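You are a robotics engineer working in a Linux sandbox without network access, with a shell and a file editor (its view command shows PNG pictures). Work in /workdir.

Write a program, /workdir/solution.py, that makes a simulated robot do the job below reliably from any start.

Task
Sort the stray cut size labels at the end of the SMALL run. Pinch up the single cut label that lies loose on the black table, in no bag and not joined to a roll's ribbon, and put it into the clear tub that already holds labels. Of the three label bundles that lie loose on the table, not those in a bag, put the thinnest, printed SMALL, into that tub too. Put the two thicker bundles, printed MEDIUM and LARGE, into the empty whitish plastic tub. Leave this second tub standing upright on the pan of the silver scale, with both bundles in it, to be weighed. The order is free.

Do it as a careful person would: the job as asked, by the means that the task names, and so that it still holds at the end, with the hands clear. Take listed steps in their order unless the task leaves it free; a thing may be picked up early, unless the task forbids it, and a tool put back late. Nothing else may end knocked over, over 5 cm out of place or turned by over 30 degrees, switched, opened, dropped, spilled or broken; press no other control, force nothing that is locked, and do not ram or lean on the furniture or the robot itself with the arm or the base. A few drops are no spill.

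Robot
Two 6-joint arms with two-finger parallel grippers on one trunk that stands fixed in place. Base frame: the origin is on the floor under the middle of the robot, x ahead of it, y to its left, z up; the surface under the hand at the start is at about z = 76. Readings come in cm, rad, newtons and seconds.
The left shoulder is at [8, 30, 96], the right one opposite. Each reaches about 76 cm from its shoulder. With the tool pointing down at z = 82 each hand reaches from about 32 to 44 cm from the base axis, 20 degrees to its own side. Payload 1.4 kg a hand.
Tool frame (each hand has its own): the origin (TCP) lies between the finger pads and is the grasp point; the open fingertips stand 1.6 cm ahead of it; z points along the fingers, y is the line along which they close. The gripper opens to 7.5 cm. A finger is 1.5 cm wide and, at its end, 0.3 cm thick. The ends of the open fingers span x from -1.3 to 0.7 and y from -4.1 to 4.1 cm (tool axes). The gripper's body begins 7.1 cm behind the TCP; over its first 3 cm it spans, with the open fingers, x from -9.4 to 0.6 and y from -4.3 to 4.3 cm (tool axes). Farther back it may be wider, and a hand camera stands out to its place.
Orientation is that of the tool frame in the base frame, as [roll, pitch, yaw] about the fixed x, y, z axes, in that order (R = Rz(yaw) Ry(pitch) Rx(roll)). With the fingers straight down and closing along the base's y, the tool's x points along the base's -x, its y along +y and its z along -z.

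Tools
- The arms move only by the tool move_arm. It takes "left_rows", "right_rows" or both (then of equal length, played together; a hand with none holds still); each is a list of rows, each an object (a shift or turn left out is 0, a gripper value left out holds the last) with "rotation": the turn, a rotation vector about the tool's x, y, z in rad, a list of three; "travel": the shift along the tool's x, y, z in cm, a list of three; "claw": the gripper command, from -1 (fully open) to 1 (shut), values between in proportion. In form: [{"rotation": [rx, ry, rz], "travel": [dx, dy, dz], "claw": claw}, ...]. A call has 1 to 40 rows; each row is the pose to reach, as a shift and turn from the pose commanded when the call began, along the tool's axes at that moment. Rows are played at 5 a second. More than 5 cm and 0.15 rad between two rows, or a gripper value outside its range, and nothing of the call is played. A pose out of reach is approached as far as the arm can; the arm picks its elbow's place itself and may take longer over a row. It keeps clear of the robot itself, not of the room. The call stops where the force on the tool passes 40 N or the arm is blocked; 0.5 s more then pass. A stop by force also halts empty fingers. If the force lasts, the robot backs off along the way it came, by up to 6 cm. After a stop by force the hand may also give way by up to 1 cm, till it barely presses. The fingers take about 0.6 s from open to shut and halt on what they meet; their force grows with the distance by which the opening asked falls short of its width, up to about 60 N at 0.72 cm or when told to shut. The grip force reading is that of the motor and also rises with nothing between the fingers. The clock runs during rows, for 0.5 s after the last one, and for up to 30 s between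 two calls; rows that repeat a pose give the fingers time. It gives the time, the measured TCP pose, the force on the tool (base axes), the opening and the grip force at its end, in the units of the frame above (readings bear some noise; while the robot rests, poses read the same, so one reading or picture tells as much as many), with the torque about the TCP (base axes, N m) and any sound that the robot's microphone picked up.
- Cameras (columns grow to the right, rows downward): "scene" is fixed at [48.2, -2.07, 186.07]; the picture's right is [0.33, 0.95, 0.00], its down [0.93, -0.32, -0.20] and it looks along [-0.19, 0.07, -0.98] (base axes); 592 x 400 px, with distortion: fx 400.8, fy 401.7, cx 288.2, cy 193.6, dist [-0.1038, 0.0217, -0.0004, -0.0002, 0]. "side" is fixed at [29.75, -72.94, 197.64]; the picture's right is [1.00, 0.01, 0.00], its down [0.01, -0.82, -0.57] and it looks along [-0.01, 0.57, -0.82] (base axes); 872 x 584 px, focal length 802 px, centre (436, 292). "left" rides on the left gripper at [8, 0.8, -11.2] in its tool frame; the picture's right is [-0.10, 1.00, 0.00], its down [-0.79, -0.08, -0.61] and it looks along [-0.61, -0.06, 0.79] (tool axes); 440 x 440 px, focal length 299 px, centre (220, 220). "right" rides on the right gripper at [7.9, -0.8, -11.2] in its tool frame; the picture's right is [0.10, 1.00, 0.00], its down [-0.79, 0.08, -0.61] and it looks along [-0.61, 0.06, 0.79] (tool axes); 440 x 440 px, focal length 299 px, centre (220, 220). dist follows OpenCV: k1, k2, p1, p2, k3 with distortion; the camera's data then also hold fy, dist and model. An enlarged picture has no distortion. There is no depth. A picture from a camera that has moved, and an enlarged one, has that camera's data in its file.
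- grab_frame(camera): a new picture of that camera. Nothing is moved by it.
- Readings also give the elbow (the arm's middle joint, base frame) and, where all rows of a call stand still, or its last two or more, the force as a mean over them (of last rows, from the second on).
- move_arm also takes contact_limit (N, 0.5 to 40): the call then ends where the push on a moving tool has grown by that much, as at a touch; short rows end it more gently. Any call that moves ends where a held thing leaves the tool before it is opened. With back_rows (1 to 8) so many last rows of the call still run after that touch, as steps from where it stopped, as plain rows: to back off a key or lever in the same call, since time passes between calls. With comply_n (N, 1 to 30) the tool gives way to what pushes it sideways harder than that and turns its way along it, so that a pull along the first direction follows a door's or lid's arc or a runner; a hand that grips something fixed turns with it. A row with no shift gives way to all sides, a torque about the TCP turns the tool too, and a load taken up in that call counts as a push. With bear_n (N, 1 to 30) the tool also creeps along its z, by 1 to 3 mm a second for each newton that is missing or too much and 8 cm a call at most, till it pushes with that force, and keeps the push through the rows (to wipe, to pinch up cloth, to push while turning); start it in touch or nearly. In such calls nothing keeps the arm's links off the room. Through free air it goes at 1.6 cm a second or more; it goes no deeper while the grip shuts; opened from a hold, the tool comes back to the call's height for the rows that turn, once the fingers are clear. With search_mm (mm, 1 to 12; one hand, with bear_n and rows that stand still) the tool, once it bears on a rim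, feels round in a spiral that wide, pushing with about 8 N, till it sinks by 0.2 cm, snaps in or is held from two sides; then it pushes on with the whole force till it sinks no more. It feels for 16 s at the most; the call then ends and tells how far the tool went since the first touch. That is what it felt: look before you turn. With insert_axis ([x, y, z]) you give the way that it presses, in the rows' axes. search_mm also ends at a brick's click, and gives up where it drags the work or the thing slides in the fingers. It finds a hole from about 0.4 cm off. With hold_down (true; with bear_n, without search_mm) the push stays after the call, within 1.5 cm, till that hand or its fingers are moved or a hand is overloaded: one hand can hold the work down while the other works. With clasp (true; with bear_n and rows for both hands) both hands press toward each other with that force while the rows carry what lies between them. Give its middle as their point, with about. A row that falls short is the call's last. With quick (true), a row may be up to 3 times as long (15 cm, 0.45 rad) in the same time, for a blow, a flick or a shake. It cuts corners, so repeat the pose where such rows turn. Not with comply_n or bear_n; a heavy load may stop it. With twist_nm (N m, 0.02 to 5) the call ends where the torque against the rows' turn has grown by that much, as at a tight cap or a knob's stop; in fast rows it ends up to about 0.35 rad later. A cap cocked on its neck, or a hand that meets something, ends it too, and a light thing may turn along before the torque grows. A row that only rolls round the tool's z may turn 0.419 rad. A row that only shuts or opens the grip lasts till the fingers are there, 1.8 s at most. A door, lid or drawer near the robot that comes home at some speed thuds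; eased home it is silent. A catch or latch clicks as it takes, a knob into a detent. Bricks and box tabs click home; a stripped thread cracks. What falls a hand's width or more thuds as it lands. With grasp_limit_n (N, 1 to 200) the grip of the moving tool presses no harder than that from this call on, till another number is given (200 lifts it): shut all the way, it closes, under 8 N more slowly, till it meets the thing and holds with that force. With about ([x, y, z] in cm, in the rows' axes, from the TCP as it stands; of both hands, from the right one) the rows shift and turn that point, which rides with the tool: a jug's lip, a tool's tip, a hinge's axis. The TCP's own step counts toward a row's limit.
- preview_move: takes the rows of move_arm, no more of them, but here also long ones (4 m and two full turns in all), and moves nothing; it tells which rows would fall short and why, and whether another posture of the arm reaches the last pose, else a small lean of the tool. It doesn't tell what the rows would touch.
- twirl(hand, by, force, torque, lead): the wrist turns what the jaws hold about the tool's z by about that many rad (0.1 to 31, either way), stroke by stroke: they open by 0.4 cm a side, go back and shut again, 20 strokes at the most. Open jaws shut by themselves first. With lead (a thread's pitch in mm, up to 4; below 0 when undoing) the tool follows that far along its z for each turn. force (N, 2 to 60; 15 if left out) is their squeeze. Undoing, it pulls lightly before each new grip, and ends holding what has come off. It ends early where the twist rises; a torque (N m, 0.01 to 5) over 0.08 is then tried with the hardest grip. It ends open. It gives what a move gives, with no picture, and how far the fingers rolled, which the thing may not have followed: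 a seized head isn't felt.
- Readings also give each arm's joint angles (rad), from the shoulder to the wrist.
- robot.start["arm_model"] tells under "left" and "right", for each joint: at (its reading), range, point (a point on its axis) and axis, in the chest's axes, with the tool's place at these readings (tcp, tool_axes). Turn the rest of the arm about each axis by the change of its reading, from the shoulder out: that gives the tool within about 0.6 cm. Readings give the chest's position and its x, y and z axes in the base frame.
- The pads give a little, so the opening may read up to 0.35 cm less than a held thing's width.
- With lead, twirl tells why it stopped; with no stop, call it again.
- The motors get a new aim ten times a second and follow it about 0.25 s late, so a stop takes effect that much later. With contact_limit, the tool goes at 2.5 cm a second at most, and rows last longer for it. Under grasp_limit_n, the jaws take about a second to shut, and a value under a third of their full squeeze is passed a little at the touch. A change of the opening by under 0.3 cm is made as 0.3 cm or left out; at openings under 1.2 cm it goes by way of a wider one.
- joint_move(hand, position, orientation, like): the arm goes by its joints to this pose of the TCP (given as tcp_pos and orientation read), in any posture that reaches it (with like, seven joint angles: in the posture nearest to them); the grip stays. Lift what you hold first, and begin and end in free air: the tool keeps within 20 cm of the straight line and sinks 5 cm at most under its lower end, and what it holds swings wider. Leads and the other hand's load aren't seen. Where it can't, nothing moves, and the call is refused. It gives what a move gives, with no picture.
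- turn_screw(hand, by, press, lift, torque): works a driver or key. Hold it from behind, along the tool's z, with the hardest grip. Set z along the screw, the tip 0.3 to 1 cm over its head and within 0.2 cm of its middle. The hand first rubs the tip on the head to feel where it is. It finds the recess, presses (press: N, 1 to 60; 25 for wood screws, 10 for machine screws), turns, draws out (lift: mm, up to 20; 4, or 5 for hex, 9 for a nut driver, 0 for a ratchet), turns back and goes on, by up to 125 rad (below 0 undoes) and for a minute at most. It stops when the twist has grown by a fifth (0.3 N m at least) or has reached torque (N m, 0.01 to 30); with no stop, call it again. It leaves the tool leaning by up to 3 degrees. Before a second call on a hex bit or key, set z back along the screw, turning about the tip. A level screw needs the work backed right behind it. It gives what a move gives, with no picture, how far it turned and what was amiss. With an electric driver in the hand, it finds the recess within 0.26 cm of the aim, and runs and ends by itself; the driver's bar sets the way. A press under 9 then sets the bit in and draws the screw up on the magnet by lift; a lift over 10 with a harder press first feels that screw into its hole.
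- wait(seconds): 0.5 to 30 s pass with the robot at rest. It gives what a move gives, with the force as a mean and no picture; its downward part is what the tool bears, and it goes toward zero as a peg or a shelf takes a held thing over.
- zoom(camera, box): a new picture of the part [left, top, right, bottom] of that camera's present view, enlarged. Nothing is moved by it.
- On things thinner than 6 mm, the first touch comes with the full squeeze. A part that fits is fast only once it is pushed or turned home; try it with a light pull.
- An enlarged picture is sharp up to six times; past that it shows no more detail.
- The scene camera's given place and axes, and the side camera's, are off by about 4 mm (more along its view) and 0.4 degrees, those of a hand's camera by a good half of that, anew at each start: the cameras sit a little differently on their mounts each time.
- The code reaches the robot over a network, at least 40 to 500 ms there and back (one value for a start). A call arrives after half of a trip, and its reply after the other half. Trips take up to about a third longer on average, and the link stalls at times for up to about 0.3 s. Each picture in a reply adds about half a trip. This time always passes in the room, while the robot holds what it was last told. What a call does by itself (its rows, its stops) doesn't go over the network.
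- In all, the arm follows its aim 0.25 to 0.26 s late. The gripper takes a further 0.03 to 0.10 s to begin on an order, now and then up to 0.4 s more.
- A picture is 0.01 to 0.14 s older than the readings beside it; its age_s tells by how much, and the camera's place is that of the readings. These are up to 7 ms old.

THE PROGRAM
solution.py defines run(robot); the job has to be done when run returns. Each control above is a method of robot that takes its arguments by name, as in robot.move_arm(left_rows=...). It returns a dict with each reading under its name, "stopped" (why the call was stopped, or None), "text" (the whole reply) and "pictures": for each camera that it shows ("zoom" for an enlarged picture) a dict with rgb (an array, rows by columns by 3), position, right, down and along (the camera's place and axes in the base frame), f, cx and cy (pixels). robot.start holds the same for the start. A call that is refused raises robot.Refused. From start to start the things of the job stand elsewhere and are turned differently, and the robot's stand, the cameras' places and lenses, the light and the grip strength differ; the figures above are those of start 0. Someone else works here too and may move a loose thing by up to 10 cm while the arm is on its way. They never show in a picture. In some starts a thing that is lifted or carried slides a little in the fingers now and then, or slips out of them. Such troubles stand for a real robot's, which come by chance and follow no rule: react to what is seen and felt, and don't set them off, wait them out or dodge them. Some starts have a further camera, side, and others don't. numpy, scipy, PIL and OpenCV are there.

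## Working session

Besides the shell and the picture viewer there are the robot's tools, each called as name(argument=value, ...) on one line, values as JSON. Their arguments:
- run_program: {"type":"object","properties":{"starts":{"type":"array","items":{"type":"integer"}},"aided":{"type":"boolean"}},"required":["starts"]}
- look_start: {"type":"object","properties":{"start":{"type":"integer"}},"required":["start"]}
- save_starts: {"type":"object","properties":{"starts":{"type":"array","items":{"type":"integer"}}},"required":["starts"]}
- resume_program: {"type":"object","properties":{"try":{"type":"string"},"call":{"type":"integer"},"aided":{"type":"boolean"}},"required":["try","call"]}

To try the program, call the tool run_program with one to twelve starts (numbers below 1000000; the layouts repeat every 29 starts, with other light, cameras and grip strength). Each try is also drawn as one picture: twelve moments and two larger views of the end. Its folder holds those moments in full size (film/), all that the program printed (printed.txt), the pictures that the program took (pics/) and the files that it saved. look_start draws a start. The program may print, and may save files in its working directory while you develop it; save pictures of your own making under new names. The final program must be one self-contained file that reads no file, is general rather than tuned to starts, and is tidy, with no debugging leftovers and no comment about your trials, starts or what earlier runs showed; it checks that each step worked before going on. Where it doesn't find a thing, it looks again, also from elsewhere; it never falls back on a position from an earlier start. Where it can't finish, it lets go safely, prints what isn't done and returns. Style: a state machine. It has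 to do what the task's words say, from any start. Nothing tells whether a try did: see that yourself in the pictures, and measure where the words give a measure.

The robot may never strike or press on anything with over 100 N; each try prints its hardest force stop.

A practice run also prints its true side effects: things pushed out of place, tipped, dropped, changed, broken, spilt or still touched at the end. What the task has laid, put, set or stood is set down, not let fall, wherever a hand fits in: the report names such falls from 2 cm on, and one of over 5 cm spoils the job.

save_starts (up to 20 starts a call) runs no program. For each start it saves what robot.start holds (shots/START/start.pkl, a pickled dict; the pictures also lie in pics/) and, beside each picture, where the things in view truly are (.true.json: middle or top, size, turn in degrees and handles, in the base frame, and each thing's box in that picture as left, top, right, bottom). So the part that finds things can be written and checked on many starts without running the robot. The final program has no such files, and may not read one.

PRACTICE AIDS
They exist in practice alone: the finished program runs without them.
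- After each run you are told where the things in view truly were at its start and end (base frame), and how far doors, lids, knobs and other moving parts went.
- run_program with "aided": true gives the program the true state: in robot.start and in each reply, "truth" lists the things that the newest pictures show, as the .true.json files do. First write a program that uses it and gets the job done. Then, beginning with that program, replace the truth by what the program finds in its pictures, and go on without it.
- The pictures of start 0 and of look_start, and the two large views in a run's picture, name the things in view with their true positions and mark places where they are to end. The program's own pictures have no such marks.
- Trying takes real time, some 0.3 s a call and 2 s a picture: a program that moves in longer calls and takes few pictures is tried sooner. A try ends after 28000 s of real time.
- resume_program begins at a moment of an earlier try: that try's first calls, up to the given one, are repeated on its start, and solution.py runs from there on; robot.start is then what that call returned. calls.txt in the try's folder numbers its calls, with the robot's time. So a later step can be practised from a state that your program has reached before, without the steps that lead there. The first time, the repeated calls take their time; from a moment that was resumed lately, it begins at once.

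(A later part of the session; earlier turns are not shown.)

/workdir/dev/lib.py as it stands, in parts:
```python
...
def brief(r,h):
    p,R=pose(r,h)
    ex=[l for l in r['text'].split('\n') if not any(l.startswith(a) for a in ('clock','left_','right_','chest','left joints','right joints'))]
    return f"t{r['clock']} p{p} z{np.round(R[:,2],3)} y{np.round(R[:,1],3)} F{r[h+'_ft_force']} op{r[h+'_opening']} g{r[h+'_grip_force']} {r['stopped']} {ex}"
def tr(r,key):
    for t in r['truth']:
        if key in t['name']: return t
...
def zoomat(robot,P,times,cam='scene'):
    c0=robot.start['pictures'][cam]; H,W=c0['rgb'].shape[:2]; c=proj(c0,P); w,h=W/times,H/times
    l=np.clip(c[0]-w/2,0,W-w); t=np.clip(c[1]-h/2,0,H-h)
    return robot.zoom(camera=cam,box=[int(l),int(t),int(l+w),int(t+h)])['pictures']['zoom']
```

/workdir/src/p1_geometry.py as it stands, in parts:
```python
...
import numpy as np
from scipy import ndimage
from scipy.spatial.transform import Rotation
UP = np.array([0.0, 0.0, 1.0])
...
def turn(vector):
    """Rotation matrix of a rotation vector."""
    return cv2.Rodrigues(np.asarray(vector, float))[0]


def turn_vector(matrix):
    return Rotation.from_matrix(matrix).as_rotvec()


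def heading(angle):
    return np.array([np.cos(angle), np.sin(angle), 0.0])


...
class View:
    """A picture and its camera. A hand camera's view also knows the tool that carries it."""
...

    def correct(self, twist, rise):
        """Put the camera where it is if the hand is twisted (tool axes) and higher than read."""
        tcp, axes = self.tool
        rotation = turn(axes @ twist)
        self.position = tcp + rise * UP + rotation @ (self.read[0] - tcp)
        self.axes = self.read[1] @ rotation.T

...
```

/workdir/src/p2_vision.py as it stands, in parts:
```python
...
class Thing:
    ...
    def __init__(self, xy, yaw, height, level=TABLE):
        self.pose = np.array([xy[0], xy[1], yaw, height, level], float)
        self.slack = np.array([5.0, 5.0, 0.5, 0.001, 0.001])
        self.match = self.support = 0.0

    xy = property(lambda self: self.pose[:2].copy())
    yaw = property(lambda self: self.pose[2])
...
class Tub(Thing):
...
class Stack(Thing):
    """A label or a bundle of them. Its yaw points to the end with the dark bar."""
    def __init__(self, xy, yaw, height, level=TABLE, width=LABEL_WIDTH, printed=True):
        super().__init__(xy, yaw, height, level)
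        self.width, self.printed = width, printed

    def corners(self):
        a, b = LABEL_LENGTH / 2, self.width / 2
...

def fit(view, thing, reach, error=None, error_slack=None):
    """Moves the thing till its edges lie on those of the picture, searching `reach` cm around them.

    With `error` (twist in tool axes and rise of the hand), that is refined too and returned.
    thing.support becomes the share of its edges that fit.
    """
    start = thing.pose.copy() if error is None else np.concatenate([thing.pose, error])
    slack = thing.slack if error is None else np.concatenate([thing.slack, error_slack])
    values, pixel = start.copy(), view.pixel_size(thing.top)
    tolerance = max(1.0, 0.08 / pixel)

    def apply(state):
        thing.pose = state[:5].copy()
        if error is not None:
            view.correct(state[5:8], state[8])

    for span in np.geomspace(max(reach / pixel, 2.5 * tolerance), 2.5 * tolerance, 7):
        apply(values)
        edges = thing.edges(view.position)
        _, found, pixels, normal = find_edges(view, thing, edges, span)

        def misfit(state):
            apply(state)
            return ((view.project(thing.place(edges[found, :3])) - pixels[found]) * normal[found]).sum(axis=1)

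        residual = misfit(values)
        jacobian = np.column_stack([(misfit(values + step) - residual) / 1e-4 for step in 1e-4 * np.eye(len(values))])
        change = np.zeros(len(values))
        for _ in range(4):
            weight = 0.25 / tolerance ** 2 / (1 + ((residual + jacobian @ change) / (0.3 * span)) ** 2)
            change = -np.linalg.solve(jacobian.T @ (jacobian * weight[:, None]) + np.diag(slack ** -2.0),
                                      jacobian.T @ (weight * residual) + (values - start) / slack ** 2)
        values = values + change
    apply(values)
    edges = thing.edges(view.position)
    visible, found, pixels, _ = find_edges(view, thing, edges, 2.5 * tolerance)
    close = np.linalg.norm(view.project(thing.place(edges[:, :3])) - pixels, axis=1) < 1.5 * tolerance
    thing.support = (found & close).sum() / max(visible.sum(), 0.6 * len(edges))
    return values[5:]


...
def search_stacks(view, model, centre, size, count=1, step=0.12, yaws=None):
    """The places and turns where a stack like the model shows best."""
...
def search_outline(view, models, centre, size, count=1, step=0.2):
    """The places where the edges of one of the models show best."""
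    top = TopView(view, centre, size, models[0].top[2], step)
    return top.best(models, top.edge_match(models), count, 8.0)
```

View /workdir/v/m.png

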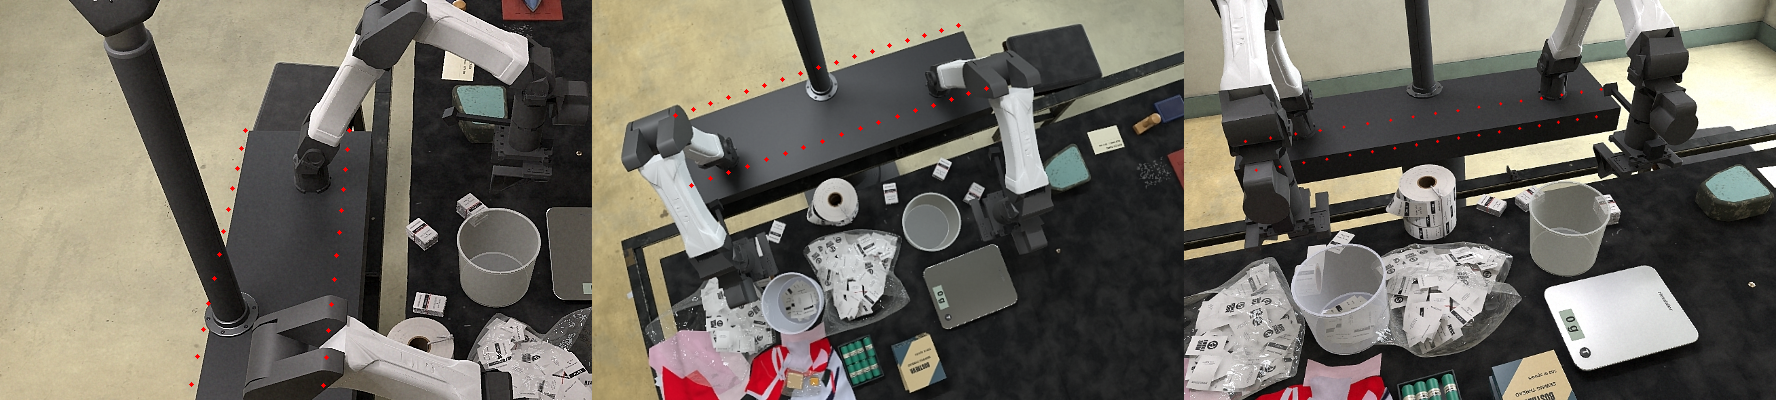

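```bash
cd /workdir; python3 - <<'E'
import re
s=open('src/p1_geometry.py').read()
s=s.replace('''    def correct(self, twist, rise):
        """Put the camera where it is if the hand is twisted (tool axes) and higher than read."""
        tcp, axes = self.tool
        rotation = turn(axes @ twist)
        self.position = tcp + rise * UP + rotation @ (self.read[0] - tcp)
''','''    def correct(self, error):
        """Puts the camera where it is if the hand is turned by error[:3] and higher by error[3] than read."""
        tcp, rotation = self.tool[0], turn(error[:3])
        self.position = tcp + error[3] * UP + rotation @ (self.read[0] - tcp)
''')
open('src/p1_geometry.py','w').write(s)
s=open('src/p2_vision.py').read()
s=s.replace('''def fit(view, thing, reach, error=None, error_slack=None):''','''def fit(view, thing, reach, error=None, covariance=None):''')
s=s.replace('''    With `error` (twist in tool axes and rise of the hand), that is refined too and returned.
''','''    Given the hand's pose error and its covariance, these are refined too and returned.
''')
s=s.replace('''    slack = thing.slack if error is None else np.concatenate([thing.slack, error_slack])
''','''    prior = np.diag(thing.slack ** -2.0)
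    if error is not None:
        prior = block_diag(prior, np.linalg.inv(covariance))
''')
s=s.replace("view.correct(state[5:8], state[8])","view.correct(state[5:])")
s=s.replace('''            weight = 0.25 / tolerance ** 2 / (1 + ((residual + jacobian @ change) / (0.3 * span)) ** 2)
            change = -np.linalg.solve(jacobian.T @ (jacobian * weight[:, None]) + np.diag(slack ** -2.0),
                                      jacobian.T @ (weight * residual) + (values - start) / slack ** 2)
''','''            weight = 1 / noise ** 2 / (1 + ((residual + jacobian @ change) / (0.3 * span)) ** 2)
            information = jacobian.T @ (jacobian * weight[:, None]) + prior
            change = -np.linalg.solve(information, jacobian.T @ (weight * residual) + prior @ (values - start))
''')
s=s.replace('''        edges = thing.edges(view.position)
        _, found,''','''        noise = max(0.6, thing.roughness / pixel, 0.2 * span)
        edges = thing.edges(view.position)
        _, found,''')
s=s.replace("    return values[5:]\n","    return values[5:], np.linalg.inv(information)[5:, 5:]\n")
s=s.replace('''        self.match = self.support = 0.0
''','''        self.match = self.support = 0.0
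        self.roughness = 0.08
''')
s=s.replace('''        self.width, self.printed = width, printed
''','''        self.width, self.printed = width, printed
        self.roughness = 0.15 if height > 0.5 else 0.03
''')
open('src/p2_vision.py','w').write(s)
E
sed -i 's/^from scipy import ndimage/from scipy import ndimage\nfrom scipy.linalg import block_diag/' src/p1_geometry.py
cat > src/p3_arm.py <<'E'
from p2_vision import *  # BUILD: drop

POINTING_DOWN = np.diag([-1.0, 1.0, -1.0])
FULL_OPENING = 7.5
FINGERTIP = np.array([-0.3, 0.0, 1.6])
TRAVEL_HEIGHT = 94.5


def attitude(yaw, pitch=0.0, roll=0.0):
    """Tool axes: down and turned by yaw. Pitch lowers the camera's side, roll leans the jaws sideways."""
    return turn(yaw * UP) @ turn([0, -pitch, 0]) @ turn([roll, 0, 0]) @ POINTING_DOWN


def wrap(angle):
    return (angle + np.pi) % (2 * np.pi) - np.pi


class Kinematics:
    """The six moving joints of one arm, from the robot's own model of it."""

    JOINTS = [0, 1, 3, 4, 5, 6]

    def __init__(self, model, chest):
        self.rest, self.limits, self.points, self.axes = (
            np.array(model[key], float)[self.JOINTS] for key in ("at", "range", "point", "axis"))
        self.points += chest
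        self.limits[2, 0] = 0.45
        self.tcp = np.array(model["tcp"]) + chest
        self.tool = Rotation.from_matrix(np.array(model["tool_axes"]).T).as_matrix()

    def azimuth(self, position):
        return np.arctan2(position[1] - self.points[0, 1], position[0] - self.points[0, 0])

    def forward(self, angles):
        rotation, shift, axes, points = np.eye(3), np.zeros(3), [], []
        for axis, point, change in zip(self.axes, self.points, angles - self.rest):
            axes.append(rotation @ axis)
            points.append(rotation @ point + shift)
            rotation = rotation @ turn(axis * change)
            shift = points[-1] - rotation @ point
        position, axes = rotation @ self.tcp + shift, np.array(axes)
        return position, rotation @ self.tool, np.vstack([np.cross(axes, position - points).T, 20 * axes.T])

    def margin(self, position, axes):
        """The least room that any joint has left at this pose; negative if it is out of reach."""
        azimuth = self.azimuth(position)
        angles = np.array([azimuth * self.axes[0, 2], 0.3, 1.8, 0.9, 1.57, 0.0])
        angles[5] = wrap(np.arctan2(-axes[0, 1], axes[1, 1]) - azimuth) * np.sign(self.axes[5, 2])
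        for _ in range(25):
            reached, reached_axes, jacobian = self.forward(angles)
            miss = np.concatenate([position - reached, 20 * cv2.Rodrigues(axes @ reached_axes.T)[0].ravel()])
            if np.abs(miss).max() < 0.05:
                return min((angles - self.limits[:, 0]).min(), (self.limits[:, 1] - angles).min())
            step = jacobian.T @ np.linalg.solve(jacobian @ jacobian.T + 0.5 * np.eye(6), miss)
            angles += step * min(1.0, 0.5 / np.abs(step).max())
        return -1.0


class Arm:
    """One arm. Poses given to it and by it are true ones: the error of its readings is allowed for."""

    def __init__(self, robot, name):
        self.robot, self.name = robot, name
        self.kinematics = Kinematics(robot.start["arm_model"][name], np.array(robot.start["chest position"]))
        self.reply = robot.start
        self.error = np.zeros(4)
        self.covariance = np.diag([0.06, 0.06, 0.03, 0.6]) ** 2

    def reading(self, key):
        return self.reply[f"{self.name}_{key}"]

    @property
    def opening(self):
        return self.reading("opening")

    def read_pose(self):
        return np.array(self.reading("tcp_pos")), Rotation.from_euler("xyz", self.reading("orientation")).as_matrix()

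    def error_frame(self, position):
        """The pose error swings round with the arm; this takes it into the base frame."""
        return block_diag(turn(self.kinematics.azimuth(position) * UP), 1.0)

    def pose(self):
        position, axes = self.read_pose()
        error = self.error_frame(position) @ self.error
        return position + error[3] * UP, turn(error[:3]) @ axes

    def as_read(self, position, axes):
        error = self.error_frame(position) @ self.error
        return position - error[3] * UP, turn(-error[:3]) @ axes

    def tip(self):
        position, axes = self.pose()
        return position + axes @ FINGERTIP

    def reaches(self, position, axes, room=0.05):
        return self.kinematics.margin(*self.as_read(position, axes)) > room

    def eased(self, position, axes):
        """The axes, leaning outward as far as the wrist needs to reach the position."""
        across = heading(self.kinematics.azimuth(position) - np.pi / 2)
        for lean in np.arange(0, 0.8, 0.04):
            if self.reaches(position, turn(lean * across) @ axes):
                return turn(lean * across) @ axes
        return axes

    def lean_and_yaw(self, position, axes):
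        lean = np.cross(-UP, axes[:, 2])
        lean *= np.arccos(np.clip(-axes[2, 2], -1, 1)) / (np.linalg.norm(lean) + 1e-9)
        level = turn(-lean) @ axes
        azimuth = self.kinematics.azimuth(position)
        return np.append(lean[:2], azimuth + wrap(np.arctan2(-level[0, 1], level[1, 1]) - azimuth))

    def rows(self, position, axes, pace):
        """Rows of a straight, smoothly started and ended move, at about `pace` cm a row."""
        here, here_axes = self.pose()
        first, last = self.lean_and_yaw(here, here_axes), self.lean_and_yaw(position, axes)
        read, read_axes = self.read_pose()
        count = max(np.linalg.norm(position - here) / pace, np.linalg.norm(last - first) / 0.1)
        share = np.linspace(0, 1, int(count) + 3)[1:]
        rows, before = [], (np.zeros(3), np.zeros(3))
        for s in share - 0.1 * np.sin(2 * np.pi * share) / 2:
            point, angles = here + s * (position - here), first + s * (last - first)
            point, facing = self.as_read(point, self.eased(point, turn([*angles[:2], 0]) @ attitude(angles[2])))
            shift, spin = read_axes.T @ (point - read), Rotation.from_matrix(read_axes.T @ facing)
            step = Rotation.from_rotvec(before[1]).inv() * spin
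            parts = int(max(step.magnitude() / 0.14, np.linalg.norm(shift - before[0]) / 4.8)) + 1
            for part in np.arange(1, parts + 1) / parts:
                rotation = Rotation.from_rotvec(before[1]) * Rotation.from_rotvec(part * step.as_rotvec())
                rows.append({"travel": (before[0] + part * (shift - before[0])).tolist(),
                             "rotation": rotation.as_rotvec().tolist()})
            before = shift, spin.as_rotvec()
        return rows

    def play(self, rows, **options):
        before = self.read_pose()[0]
        self.reply = self.robot.move_arm(**{f"{self.name}_rows": rows}, **options)
        moved = np.linalg.norm(self.read_pose()[0] - before)
        self.covariance += np.diag([0.003, 0.003, 0.002, 0.06]) ** 2 * min(moved, 25.0)
        return self.reply["stopped"]

    def move(self, position, axes, pace=3.0, settle=0, **options):
        """Moves there, then corrects what the soft joints left up to `settle` times. Returns why it stopped."""
        while True:
            rows = self.rows(position, axes, pace)
            stopped = self.play(rows[:40], **options)
            if stopped:
                return stopped
            if len(rows) > 40:
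                continue
            here, here_axes = self.pose()
            askew = np.linalg.norm(turn_vector(here_axes.T @ self.eased(position, axes)))
            if settle == 0 or (np.linalg.norm(here - position) < 0.2 and askew < 0.025):
                return None
            settle -= 1

    def grip(self, opening, rows=4, **options):
        return self.play([{"claw": float(np.clip(1 - 2 * opening / FULL_OPENING, -1, 1))}] * rows, **options)

    def look(self):
        picture = self.robot.grab_frame(camera=self.name)["pictures"][self.name]
        view = View(picture, self.read_pose(), self.opening)
        view.correct(self.error_frame(view.tool[0]) @ self.error)
        return view

    def refine(self, view, thing, reach, least_support):
        """Fits a thing in the hand's view; a good fit also teaches the error of the readings."""
        frame = self.error_frame(view.tool[0])
        error, covariance = fit(view, thing, reach, frame @ self.error, frame @ self.covariance @ frame.T)
        good = thing.support >= least_support and np.linalg.norm(error[:3]) < 0.17 and abs(error[3]) < 2.0
        if good:
            self.error, self.covariance = frame.T @ error, frame.T @ covariance @ frame
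        view.correct(frame @ self.error)
        return good
E
cat > solution.py <<'E'
import sys; sys.path.insert(0,'/workdir/dev'); sys.path.insert(0,'/workdir/src')
from p3_arm import *
from lib import tr,brief,zoomat
def run(robot):
    A=Arm(robot,'right'); r=robot.start
    def say(w): print(w,brief(A.reply,'right'),'tip',A.tip().round(2),'err',np.degrees(A.error[:3]).round(1),A.error[3].round(2))
    lab=tr(r,'single'); tub=Tub(tr(r,'label tub')['centre'])
    p,R=A.pose(); A.move(np.r_[p[:2],95],R)
    az=A.kinematics.azimuth(tub.top)
    A.move(tub.top-5*heading(az)+8*UP,attitude(az,0.45))
    v=A.look(); tub=search_outline(v,[tub],tub.xy,24)[0]; print('tub',tub.match,A.refine(v,tub,0.8,0.4),tub.support,tub.xy); say('tub')
    L=Stack(lab['centre'],np.radians(-38.6),0.03)
    for d in (12,4):
        R=attitude(L.yaw+np.pi/2); A.move(L.top+d*UP-R@FINGERTIP,R,settle=0)
        v=A.look(); L=search_stacks(v,L,L.xy,12)[0]; print('lab',L.match,A.refine(v,L,0.6,0.7),L.support,L.pose.round(2)); say('lab')
    A.grip(3.8)
    R=attitude(L.yaw+np.pi/2); A.move(L.top+0.8*UP-R@FINGERTIP,R,pace=1.5,settle=2); say('low'); A.look()
    A.play([{}]*8,bear_n=4); say('bear'); A.look()
    A.grip(0,rows=8,bear_n=4); say('shut'); A.look(); print(tr(A.reply,'single'))
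    p,R=A.pose(); A.move(p+5*UP,R,pace=1.5); say('up'); A.look(); print(tr(A.reply,'single'))
    zoomat(robot,A.tip(),6,'side')
E
```

```text
(no output)
```

run_program(starts=[0], aided=true)

```text
start 0: the program ran to its end; ended at 23 s after 17 calls; force stops 0; side effects: none; picture: runs/006_start0/film.png
truly, at the start (base frame, cm): single cut label middle [27.5, -25.0, 76.0], its own corners [[26.4, -21.9, 76.0], [24.2, -24.6, 76.0], [28.6, -28.1, 76.1], [30.8, -25.3, 76.0]], 100% lying open; label tub middle [47.3, -24.2, 81.9], turned -90.0 degrees; bundle of 100 SMALL labels middle [28.1, 8.4, 76.8], turned 79.0 degrees; bundle of 150 MEDIUM labels middle [26.4, 24.4, 77.2], turned 43.0 degrees; spare tub middle [40.1, 14.6, 81.9], turned 90.0 degrees; bundle of 200 LARGE labels middle [36.2, 30.1, 77.6], turned -140.0 degrees; kitchen scale pan top [59.0, 21.8, 77.8], turned 0.0 degrees; fourth label of the ribbon middle [38.1, -30.7, 80.9], its own corners [[36.0, -28.7, 80.1], [35.5, -32.2, 80.1], [40.3, -32.8, 80.3], [40.8, -29.3, 80.3]], 99% lying open; label roll middle [38.1, -30.7, 78.7], turned -97.0 degrees; end label of the ribbon middle [30.0, -29.7, 76.0], its own corners [[33.0, -28.4, 76.0], [32.6, -31.8, 76.0], [27.0, -31.1, 76.0], [27.4, -27.7, 76.0]], 100% lying open; second label of the ribbon middle [35.6, -30.4, 76.0], its own corners [[38.6, -29.1, 76.0], [38.2, -32.5, 76.0], [32.6, -31.8, 76.0], [33.1, -28.4, 76.0]], 100% lying open; care label middle [33.1, -39.8, 76.7], its own corners [[30.1, -38.4, 76.6], [30.4, -41.8, 76.6], [36.0, -41.2, 76.4], [35.6, -37.7, 76.3]], 100% lying open; care label middle [36.2, -38.0, 76.2], its own corners [[39.5, -38.6, 76.0], [38.3, -35.4, 76.1], [33.0, -37.2, 76.1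], [34.2, -40.5, 76.2]], 100% lying open; size label middle [33.0, -39.9, 76.3], its own corners [[29.8, -39.2, 76.7], [30.9, -42.5, 76.5], [36.3, -40.6, 76.3], [35.1, -37.3, 76.2]], 100% lying open; brand label middle [34.3, -39.7, 76.1], its own corners [[33.5, -42.9, 76.1], [36.8, -41.9, 76.0], [35.2, -36.5, 76.1], [31.9, -37.5, 76.1]], 100% lying open; size label middle [36.1, -39.8, 76.5], its own corners [[33.0, -38.4, 77.1], [33.4, -41.9, 76.8], [39.1, -41.2, 76.5], [38.7, -37.7, 76.6]], 100% lying open
truly, at the end (base frame, cm): single cut label middle [27.2, -24.7, 76.0], its own corners [[26.0, -21.6, 76.0], [23.9, -24.4, 76.0], [28.3, -27.8, 76.0], [30.4, -25.1, 76.0]], 100% lying open; label tub middle [47.3, -24.2, 81.9], turned -90.0 degrees; bundle of 100 SMALL labels middle [28.1, 8.4, 76.8], turned 79.0 degrees; bundle of 150 MEDIUM labels middle [26.4, 24.4, 77.2], turned 43.0 degrees; spare tub middle [40.1, 14.6, 81.9], turned 90.0 degrees; bundle of 200 LARGE labels middle [36.2, 30.1, 77.6], turned -140.0 degrees; kitchen scale pan top [59.0, 21.8, 77.8], turned 0.0 degrees; end label of the ribbon middle [30.0, -29.7, 76.0], its own corners [[33.0, -28.4, 76.0], [32.6, -31.8, 76.0], [27.0, -31.1, 76.0], [27.4, -27.7, 76.0]], 100% lying open; second label of the ribbon middle [35.6, -30.4, 76.0], its own corners [[38.6, -29.1, 76.0], [38.2, -32.5, 76.0], [32.6, -31.8, 76.0], [33.1, -28.4, 76.0]], 100% lying open; fourth label of the ribbon middle [38.1, -30.7, 80.9], its own corners [[36.0, -28.7, 80.1], [35.5, -32.2, 80.1], [40.3, -32.8, 80.3], [40.8, -29.3, 80.3]], 99% lying open; label roll middle [38.1, -30.7, 78.7], turned -97.0 degrees; ribbon end of the tied rolls middle [27.5, -11.1, 83.7], its own corners [[32.2, -7.5, 82.7], [22.2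, -9.4, 80.8], [21.7, -8.9, 84.2], [32.2, -7.5, 86.2]], 53% lying open; brand label middle [36.6, -15.7, 76.7], its own corners [[39.5, -17.0, 77.1], [38.9, -13.7, 77.8], [33.6, -14.3, 76.1], [34.1, -17.8, 76.0]], 100% lying open; brand label middle [36.8, -15.4, 76.8], its own corners [[38.6, -18.2, 76.9], [40.0, -15.1, 77.8], [35.1, -12.5, 76.7], [33.6, -15.6, 76.1]], 100% lying open; brand label middle [38.3, -16.4, 77.1], its own corners [[35.2, -15.6, 76.3], [36.4, -18.9, 76.1], [41.4, -17.2, 77.9], [40.2, -13.9, 78.2]], 100% lying open; care label middle [33.1, -39.8, 76.7], its own corners [[30.1, -38.4, 76.6], [30.4, -41.8, 76.6], [36.0, -41.2, 76.4], [35.6, -37.7, 76.3]], 100% lying open
tub 0.41733506321907043 True 0.8125 [ 47.13112508 -23.8872241 ]
tub t3.5 p[ 42.15 -25.09  96.4 ] z[ 0.44   0.064 -0.896] y[-0.132  0.991  0.006] F[-2.5, -1.3, 0.3] op7.51 g0.1 None [] tip [ 43.08 -25.03  94.46] err [-2.9  2.3  0. ] -0.6
lab 0.8701317310333252 True 0.9886363636363636 [ 2.697e+01 -2.456e+01  5.590e+00  3.000e-02  7.600e+01]
lab t6.8 p[ 27.86 -25.33  90.01] z[ 0.033  0.043 -0.999] y[-0.779  0.627  0.002] F[4.6, 0.5, 0.1] op7.51 g0.1 None [] tip [ 28.06 -25.12  88.  ] err [-2.9  2.2  0. ] -0.41
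lab 0.8637560606002808 True 1.0 [ 2.700e+01 -2.452e+01  5.590e+00  3.000e-02  7.600e+01]
lab t9.0 p[ 26.82 -24.61  82.42] z[ 0.034  0.064 -0.997] y[-0.777  0.63   0.014] F[1.0, -0.2, 1.4] op7.51 g0.0 None [] tip [ 27.04 -24.37  80.56] err [-3.1  1.8 -0. ] -0.26
low t13.2 p[ 26.82 -24.72  78.68] z[ 0.014  0.059 -0.998] y[-0.772  0.635  0.027] F[1.6, 1.0, 0.8] op3.8 g0.0 None [] tip [ 27.01 -24.49  76.82] err [-3.1  1.8 -0. ] -0.26
bear t16.1 p[ 26.86 -24.66  77.58] z[ 0.014  0.059 -0.998] y[-0.771  0.636  0.027] F[-1.2, -0.4, 5.5] op3.8 g0.1 None [] tip [ 27.05 -24.43  75.72] err [-3.1  1.8 -0. ] -0.26
shut t19.3 p[ 26.98 -24.62  77.56] z[ 0.021  0.058 -0.998] y[-0.772  0.635  0.021] F[-1.4, -0.8, 8.0] op0.0 g45.5 None [] tip [ 27.18 -24.39  75.7 ] err [-3.1  1.8 -0. ] -0.26
{'name': 'single cut label', 'centre': [27.2, -24.7, 76.0], 'corners': [[30.5, -25.1, 76.0], [26.1, -21.6, 76.0], [23.9, -24.3, 76.0], [28.3, -27.8, 76.0]], 'top_z': 76.0, 'own_corners': [[26.1, -21.6, 76.0], [23.9, -24.3, 76.0], [28.3, -27.8, 76.0], [30.5, -25.1, 76.0]], 'lies_open': 1.0}
up t21.6 p[ 26.43 -24.9   81.56] z[-0.002  0.05  -0.999] y[-0.77   0.638  0.034] F[-0.1, 0.7, -2.8] op0.0 g45.6 None [] tip [ 26.59 -24.68  79.69] err [-3.1  1.8 -0. ] -0.26
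{'name': 'single cut label', 'centre': [27.2, -24.7, 76.0], 'corners': [[30.4, -25.1, 76.0], [26.0, -21.6, 76.0], [23.9, -24.4, 76.0], [28.3, -27.8, 76.0]], 'top_z': 76.0, 'own_corners': [[26.0, -21.6, 76.0], [23.9, -24.4, 76.0], [28.3, -27.8, 76.0], [30.4, -25.1, 76.0]], 'lies_open': 1.0}
```

```bash
cd /workdir && ls . src dev runs && wc -l src/* && cat solution.py
```

```text
.:
dev
pics
runs
shots
solution.py
src
start0
v

dev:
__pycache__
fit0.py
lib.py
mont.py
summ.py
t_scene.py
t_zoom.py
vis0.py

runs:
003_start4
004_start4
005_start0
005_start19
005_start2
005_start23
006_start0

src:
__pycache__
p1_geometry.py
p2_vision.py
p3_arm.py
      0 src/__pycache__
     89 src/p1_geometry.py
    306 src/p2_vision.py
    174 src/p3_arm.py
    569 totalwc: src/__pycache__: Is a directory
```

```bash
cd /workdir && cat src/p1_geometry.py src/p3_arm.py
```

```text
import copy

import cv2
import numpy as np
from scipy import ndimage
from scipy.linalg import block_diag
from scipy.spatial.transform import Rotation

UP = np.array([0.0, 0.0, 1.0])
TABLE = 76.0
LABEL_LENGTH, LABEL_WIDTH = 5.6, 3.5
BAR_FROM, BAR_TO, BAR_HALF = 0.33, 1.05, 1.58
TUB_HEIGHT, TUB_RIM, TUB_BORE, TUB_FOOT = 11.8, 7.3, 6.9, 6.3


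def turn(vector):
    """Rotation matrix of a rotation vector."""
    return cv2.Rodrigues(np.asarray(vector, float))[0]


def turn_vector(matrix):
    return Rotation.from_matrix(matrix).as_rotvec()


def heading(angle):
    return np.array([np.cos(angle), np.sin(angle), 0.0])


def finger_corners(opening, side):
    """Corners of one finger in the tool frame."""
    profile = [(0.7, 1.6, 0.35), (-1.3, 1.6, 0.35), (0.7, -5.9, 2.4), (-5.7, -4.0, 1.8),
               (-9.4, -5.9, 2.4), (-9.4, -7.0, 2.4), (0.7, -7.0, 2.4)]
    return np.array([(x, side * (opening / 2 + y), z) for x, z, thick in profile for y in (0, thick)])


class View:
    """A picture and its camera. A hand camera's view also knows the tool that carries it."""

    def __init__(self, picture, tool=None, opening=None):
        self.rgb = picture["rgb"].astype(np.float32)
        self.grey = self.rgb.mean(axis=2)
        self.position = np.array(picture["position"], float)
        self.axes = np.array([picture["right"], picture["down"], picture["along"]], float)
        self.focal = np.array([picture["f"], picture.get("fy", picture["f"])], float)
        self.centre = np.array([picture["cx"], picture["cy"]], float) - 0.5
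        self.distortion = picture.get("dist")
        self.tool, self.opening = tool, opening
        self.read = self.position, self.axes
        self.open = np.ones(self.grey.shape, np.uint8)
        if tool is not None:
            self.mask_fingers()

    def mask_fingers(self):
        tcp, axes = self.tool
        body = np.array([(x, y, z) for x in (0.7, -9.4) for y in (-7, 7) for z in (-6.3, -11)])
        for part in (finger_corners(self.opening, -1), finger_corners(self.opening, 1), body):
            outline = cv2.convexHull(self.project(tcp + part @ axes.T).astype(np.int32))
            cv2.fillConvexPoly(self.open, outline, 0)
        self.open = cv2.erode(self.open, np.ones((9, 9), np.uint8))

    def correct(self, error):
        """Puts the camera where it is if the hand is turned by error[:3] and higher by error[3] than read."""
        tcp, rotation = self.tool[0], turn(error[:3])
        self.position = tcp + error[3] * UP + rotation @ (self.read[0] - tcp)
        self.axes = self.read[1] @ rotation.T

    def project(self, points):
        local = (np.asarray(points, float) - self.position) @ self.axes.T
        flat = local[..., :2] / np.maximum(local[..., 2:], 0.5)
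        if self.distortion is not None:
            k1, k2, p1, p2 = self.distortion[:4]
            x, y = flat[..., 0], flat[..., 1]
            r2 = x * x + y * y
            gain = 1 + k1 * r2 + k2 * r2 * r2
            flat = np.stack([x * gain + 2 * p1 * x * y + p2 * (r2 + 2 * x * x),
                             y * gain + p1 * (r2 + 2 * y * y) + 2 * p2 * x * y], axis=-1)
        return flat * self.focal + self.centre

    def sample(self, image, pixels, outside=0):
        pixels = pixels.astype(np.float32)
        grid = pixels if pixels.ndim == 3 else pixels[None]
        values = cv2.remap(image, grid, None, cv2.INTER_LINEAR, borderValue=outside)
        return values if pixels.ndim == 3 else values[0]

    def sees(self, pixels):
        return self.sample(self.open, pixels) > 0

    def pixel_size(self, point):
        return np.linalg.norm(point - self.position) / self.focal[0]
from p2_vision import *  # BUILD: drop

POINTING_DOWN = np.diag([-1.0, 1.0, -1.0])
FULL_OPENING = 7.5
FINGERTIP = np.array([-0.3, 0.0, 1.6])
TRAVEL_HEIGHT = 94.5


def attitude(yaw, pitch=0.0, roll=0.0):
    """Tool axes: down and turned by yaw. Pitch lowers the camera's side, roll leans the jaws sideways."""
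    return turn(yaw * UP) @ turn([0, -pitch, 0]) @ turn([roll, 0, 0]) @ POINTING_DOWN


def wrap(angle):
    return (angle + np.pi) % (2 * np.pi) - np.pi


class Kinematics:
    """The six moving joints of one arm, from the robot's own model of it."""

    JOINTS = [0, 1, 3, 4, 5, 6]

    def __init__(self, model, chest):
        self.rest, self.limits, self.points, self.axes = (
            np.array(model[key], float)[self.JOINTS] for key in ("at", "range", "point", "axis"))
        self.points += chest
        self.limits[2, 0] = 0.45
        self.tcp = np.array(model["tcp"]) + chest
        self.tool = Rotation.from_matrix(np.array(model["tool_axes"]).T).as_matrix()

    def azimuth(self, position):
        return np.arctan2(position[1] - self.points[0, 1], position[0] - self.points[0, 0])

    def forward(self, angles):
        rotation, shift, axes, points = np.eye(3), np.zeros(3), [], []
        for axis, point, change in zip(self.axes, self.points, angles - self.rest):
            axes.append(rotation @ axis)
            points.append(rotation @ point + shift)
            rotation = rotation @ turn(axis * change)
            shift = points[-1] - rotation @ point
        position, axes = rotation @ self.tcp + shift, np.array(axes)
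        return position, rotation @ self.tool, np.vstack([np.cross(axes, position - points).T, 20 * axes.T])

    def margin(self, position, axes):
        """The least room that any joint has left at this pose; negative if it is out of reach."""
        azimuth = self.azimuth(position)
        angles = np.array([azimuth * self.axes[0, 2], 0.3, 1.8, 0.9, 1.57, 0.0])
        angles[5] = wrap(np.arctan2(-axes[0, 1], axes[1, 1]) - azimuth) * np.sign(self.axes[5, 2])
        for _ in range(25):
            reached, reached_axes, jacobian = self.forward(angles)
            miss = np.concatenate([position - reached, 20 * cv2.Rodrigues(axes @ reached_axes.T)[0].ravel()])
            if np.abs(miss).max() < 0.05:
                return min((angles - self.limits[:, 0]).min(), (self.limits[:, 1] - angles).min())
            step = jacobian.T @ np.linalg.solve(jacobian @ jacobian.T + 0.5 * np.eye(6), miss)
            angles += step * min(1.0, 0.5 / np.abs(step).max())
        return -1.0


class Arm:
    """One arm. Poses given to it and by it are true ones: the error of its readings is allowed for."""

    def __init__(self, robot, name):
        self.robot, self.name = robot, name
        self.kinematics = Kinematics(robot.start["arm_model"][name], np.array(robot.start["chest position"]))
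        self.reply = robot.start
        self.error = np.zeros(4)
        self.covariance = np.diag([0.06, 0.06, 0.03, 0.6]) ** 2

    def reading(self, key):
        return self.reply[f"{self.name}_{key}"]

    @property
    def opening(self):
        return self.reading("opening")

    def read_pose(self):
        return np.array(self.reading("tcp_pos")), Rotation.from_euler("xyz", self.reading("orientation")).as_matrix()

    def error_frame(self, position):
        """The pose error swings round with the arm; this takes it into the base frame."""
        return block_diag(turn(self.kinematics.azimuth(position) * UP), 1.0)

    def pose(self):
        position, axes = self.read_pose()
        error = self.error_frame(position) @ self.error
        return position + error[3] * UP, turn(error[:3]) @ axes

    def as_read(self, position, axes):
        error = self.error_frame(position) @ self.error
        return position - error[3] * UP, turn(-error[:3]) @ axes

    def tip(self):
        position, axes = self.pose()
        return position + axes @ FINGERTIP

    def reaches(self, position, axes, room=0.05):
        return self.kinematics.margin(*self.as_read(position, axes)) > room

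    def eased(self, position, axes):
        """The axes, leaning outward as far as the wrist needs to reach the position."""
        across = heading(self.kinematics.azimuth(position) - np.pi / 2)
        for lean in np.arange(0, 0.8, 0.04):
            if self.reaches(position, turn(lean * across) @ axes):
                return turn(lean * across) @ axes
        return axes

    def lean_and_yaw(self, position, axes):
        lean = np.cross(-UP, axes[:, 2])
        lean *= np.arccos(np.clip(-axes[2, 2], -1, 1)) / (np.linalg.norm(lean) + 1e-9)
        level = turn(-lean) @ axes
        azimuth = self.kinematics.azimuth(position)
        return np.append(lean[:2], azimuth + wrap(np.arctan2(-level[0, 1], level[1, 1]) - azimuth))

    def rows(self, position, axes, pace):
        """Rows of a straight, smoothly started and ended move, at about `pace` cm a row."""
        here, here_axes = self.pose()
        first, last = self.lean_and_yaw(here, here_axes), self.lean_and_yaw(position, axes)
        read, read_axes = self.read_pose()
        count = max(np.linalg.norm(position - here) / pace, np.linalg.norm(last - first) / 0.1)
        share = np.linspace(0, 1, int(count) + 3)[1:]
        rows, before = [], (np.zeros(3), np.zeros(3))
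        for s in share - 0.1 * np.sin(2 * np.pi * share) / 2:
            point, angles = here + s * (position - here), first + s * (last - first)
            point, facing = self.as_read(point, self.eased(point, turn([*angles[:2], 0]) @ attitude(angles[2])))
            shift, spin = read_axes.T @ (point - read), Rotation.from_matrix(read_axes.T @ facing)
            step = Rotation.from_rotvec(before[1]).inv() * spin
            parts = int(max(step.magnitude() / 0.14, np.linalg.norm(shift - before[0]) / 4.8)) + 1
            for part in np.arange(1, parts + 1) / parts:
                rotation = Rotation.from_rotvec(before[1]) * Rotation.from_rotvec(part * step.as_rotvec())
                rows.append({"travel": (before[0] + part * (shift - before[0])).tolist(),
                             "rotation": rotation.as_rotvec().tolist()})
            before = shift, spin.as_rotvec()
        return rows

    def play(self, rows, **options):
        before = self.read_pose()[0]
        self.reply = self.robot.move_arm(**{f"{self.name}_rows": rows}, **options)
        moved = np.linalg.norm(self.read_pose()[0] - before)
        self.covariance += np.diag([0.003, 0.003, 0.002, 0.06]) ** 2 * min(moved, 25.0)
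        return self.reply["stopped"]

    def move(self, position, axes, pace=3.0, settle=0, **options):
        """Moves there, then corrects what the soft joints left up to `settle` times. Returns why it stopped."""
        while True:
            rows = self.rows(position, axes, pace)
            stopped = self.play(rows[:40], **options)
            if stopped:
                return stopped
            if len(rows) > 40:
                continue
            here, here_axes = self.pose()
            askew = np.linalg.norm(turn_vector(here_axes.T @ self.eased(position, axes)))
            if settle == 0 or (np.linalg.norm(here - position) < 0.2 and askew < 0.025):
                return None
            settle -= 1

    def grip(self, opening, rows=4, **options):
        return self.play([{"claw": float(np.clip(1 - 2 * opening / FULL_OPENING, -1, 1))}] * rows, **options)

    def look(self):
        picture = self.robot.grab_frame(camera=self.name)["pictures"][self.name]
        view = View(picture, self.read_pose(), self.opening)
        view.correct(self.error_frame(view.tool[0]) @ self.error)
        return view

    def refine(self, view, thing, reach, least_support):
        """Fits a thing in the hand's view; a good fit also teaches the error of the readings."""
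        frame = self.error_frame(view.tool[0])
        error, covariance = fit(view, thing, reach, frame @ self.error, frame @ self.covariance @ frame.T)
        good = thing.support >= least_support and np.linalg.norm(error[:3]) < 0.17 and abs(error[3]) < 2.0
        if good:
            self.error, self.covariance = frame.T @ error, frame.T @ covariance @ frame
        view.correct(frame @ self.error)
        return good
```

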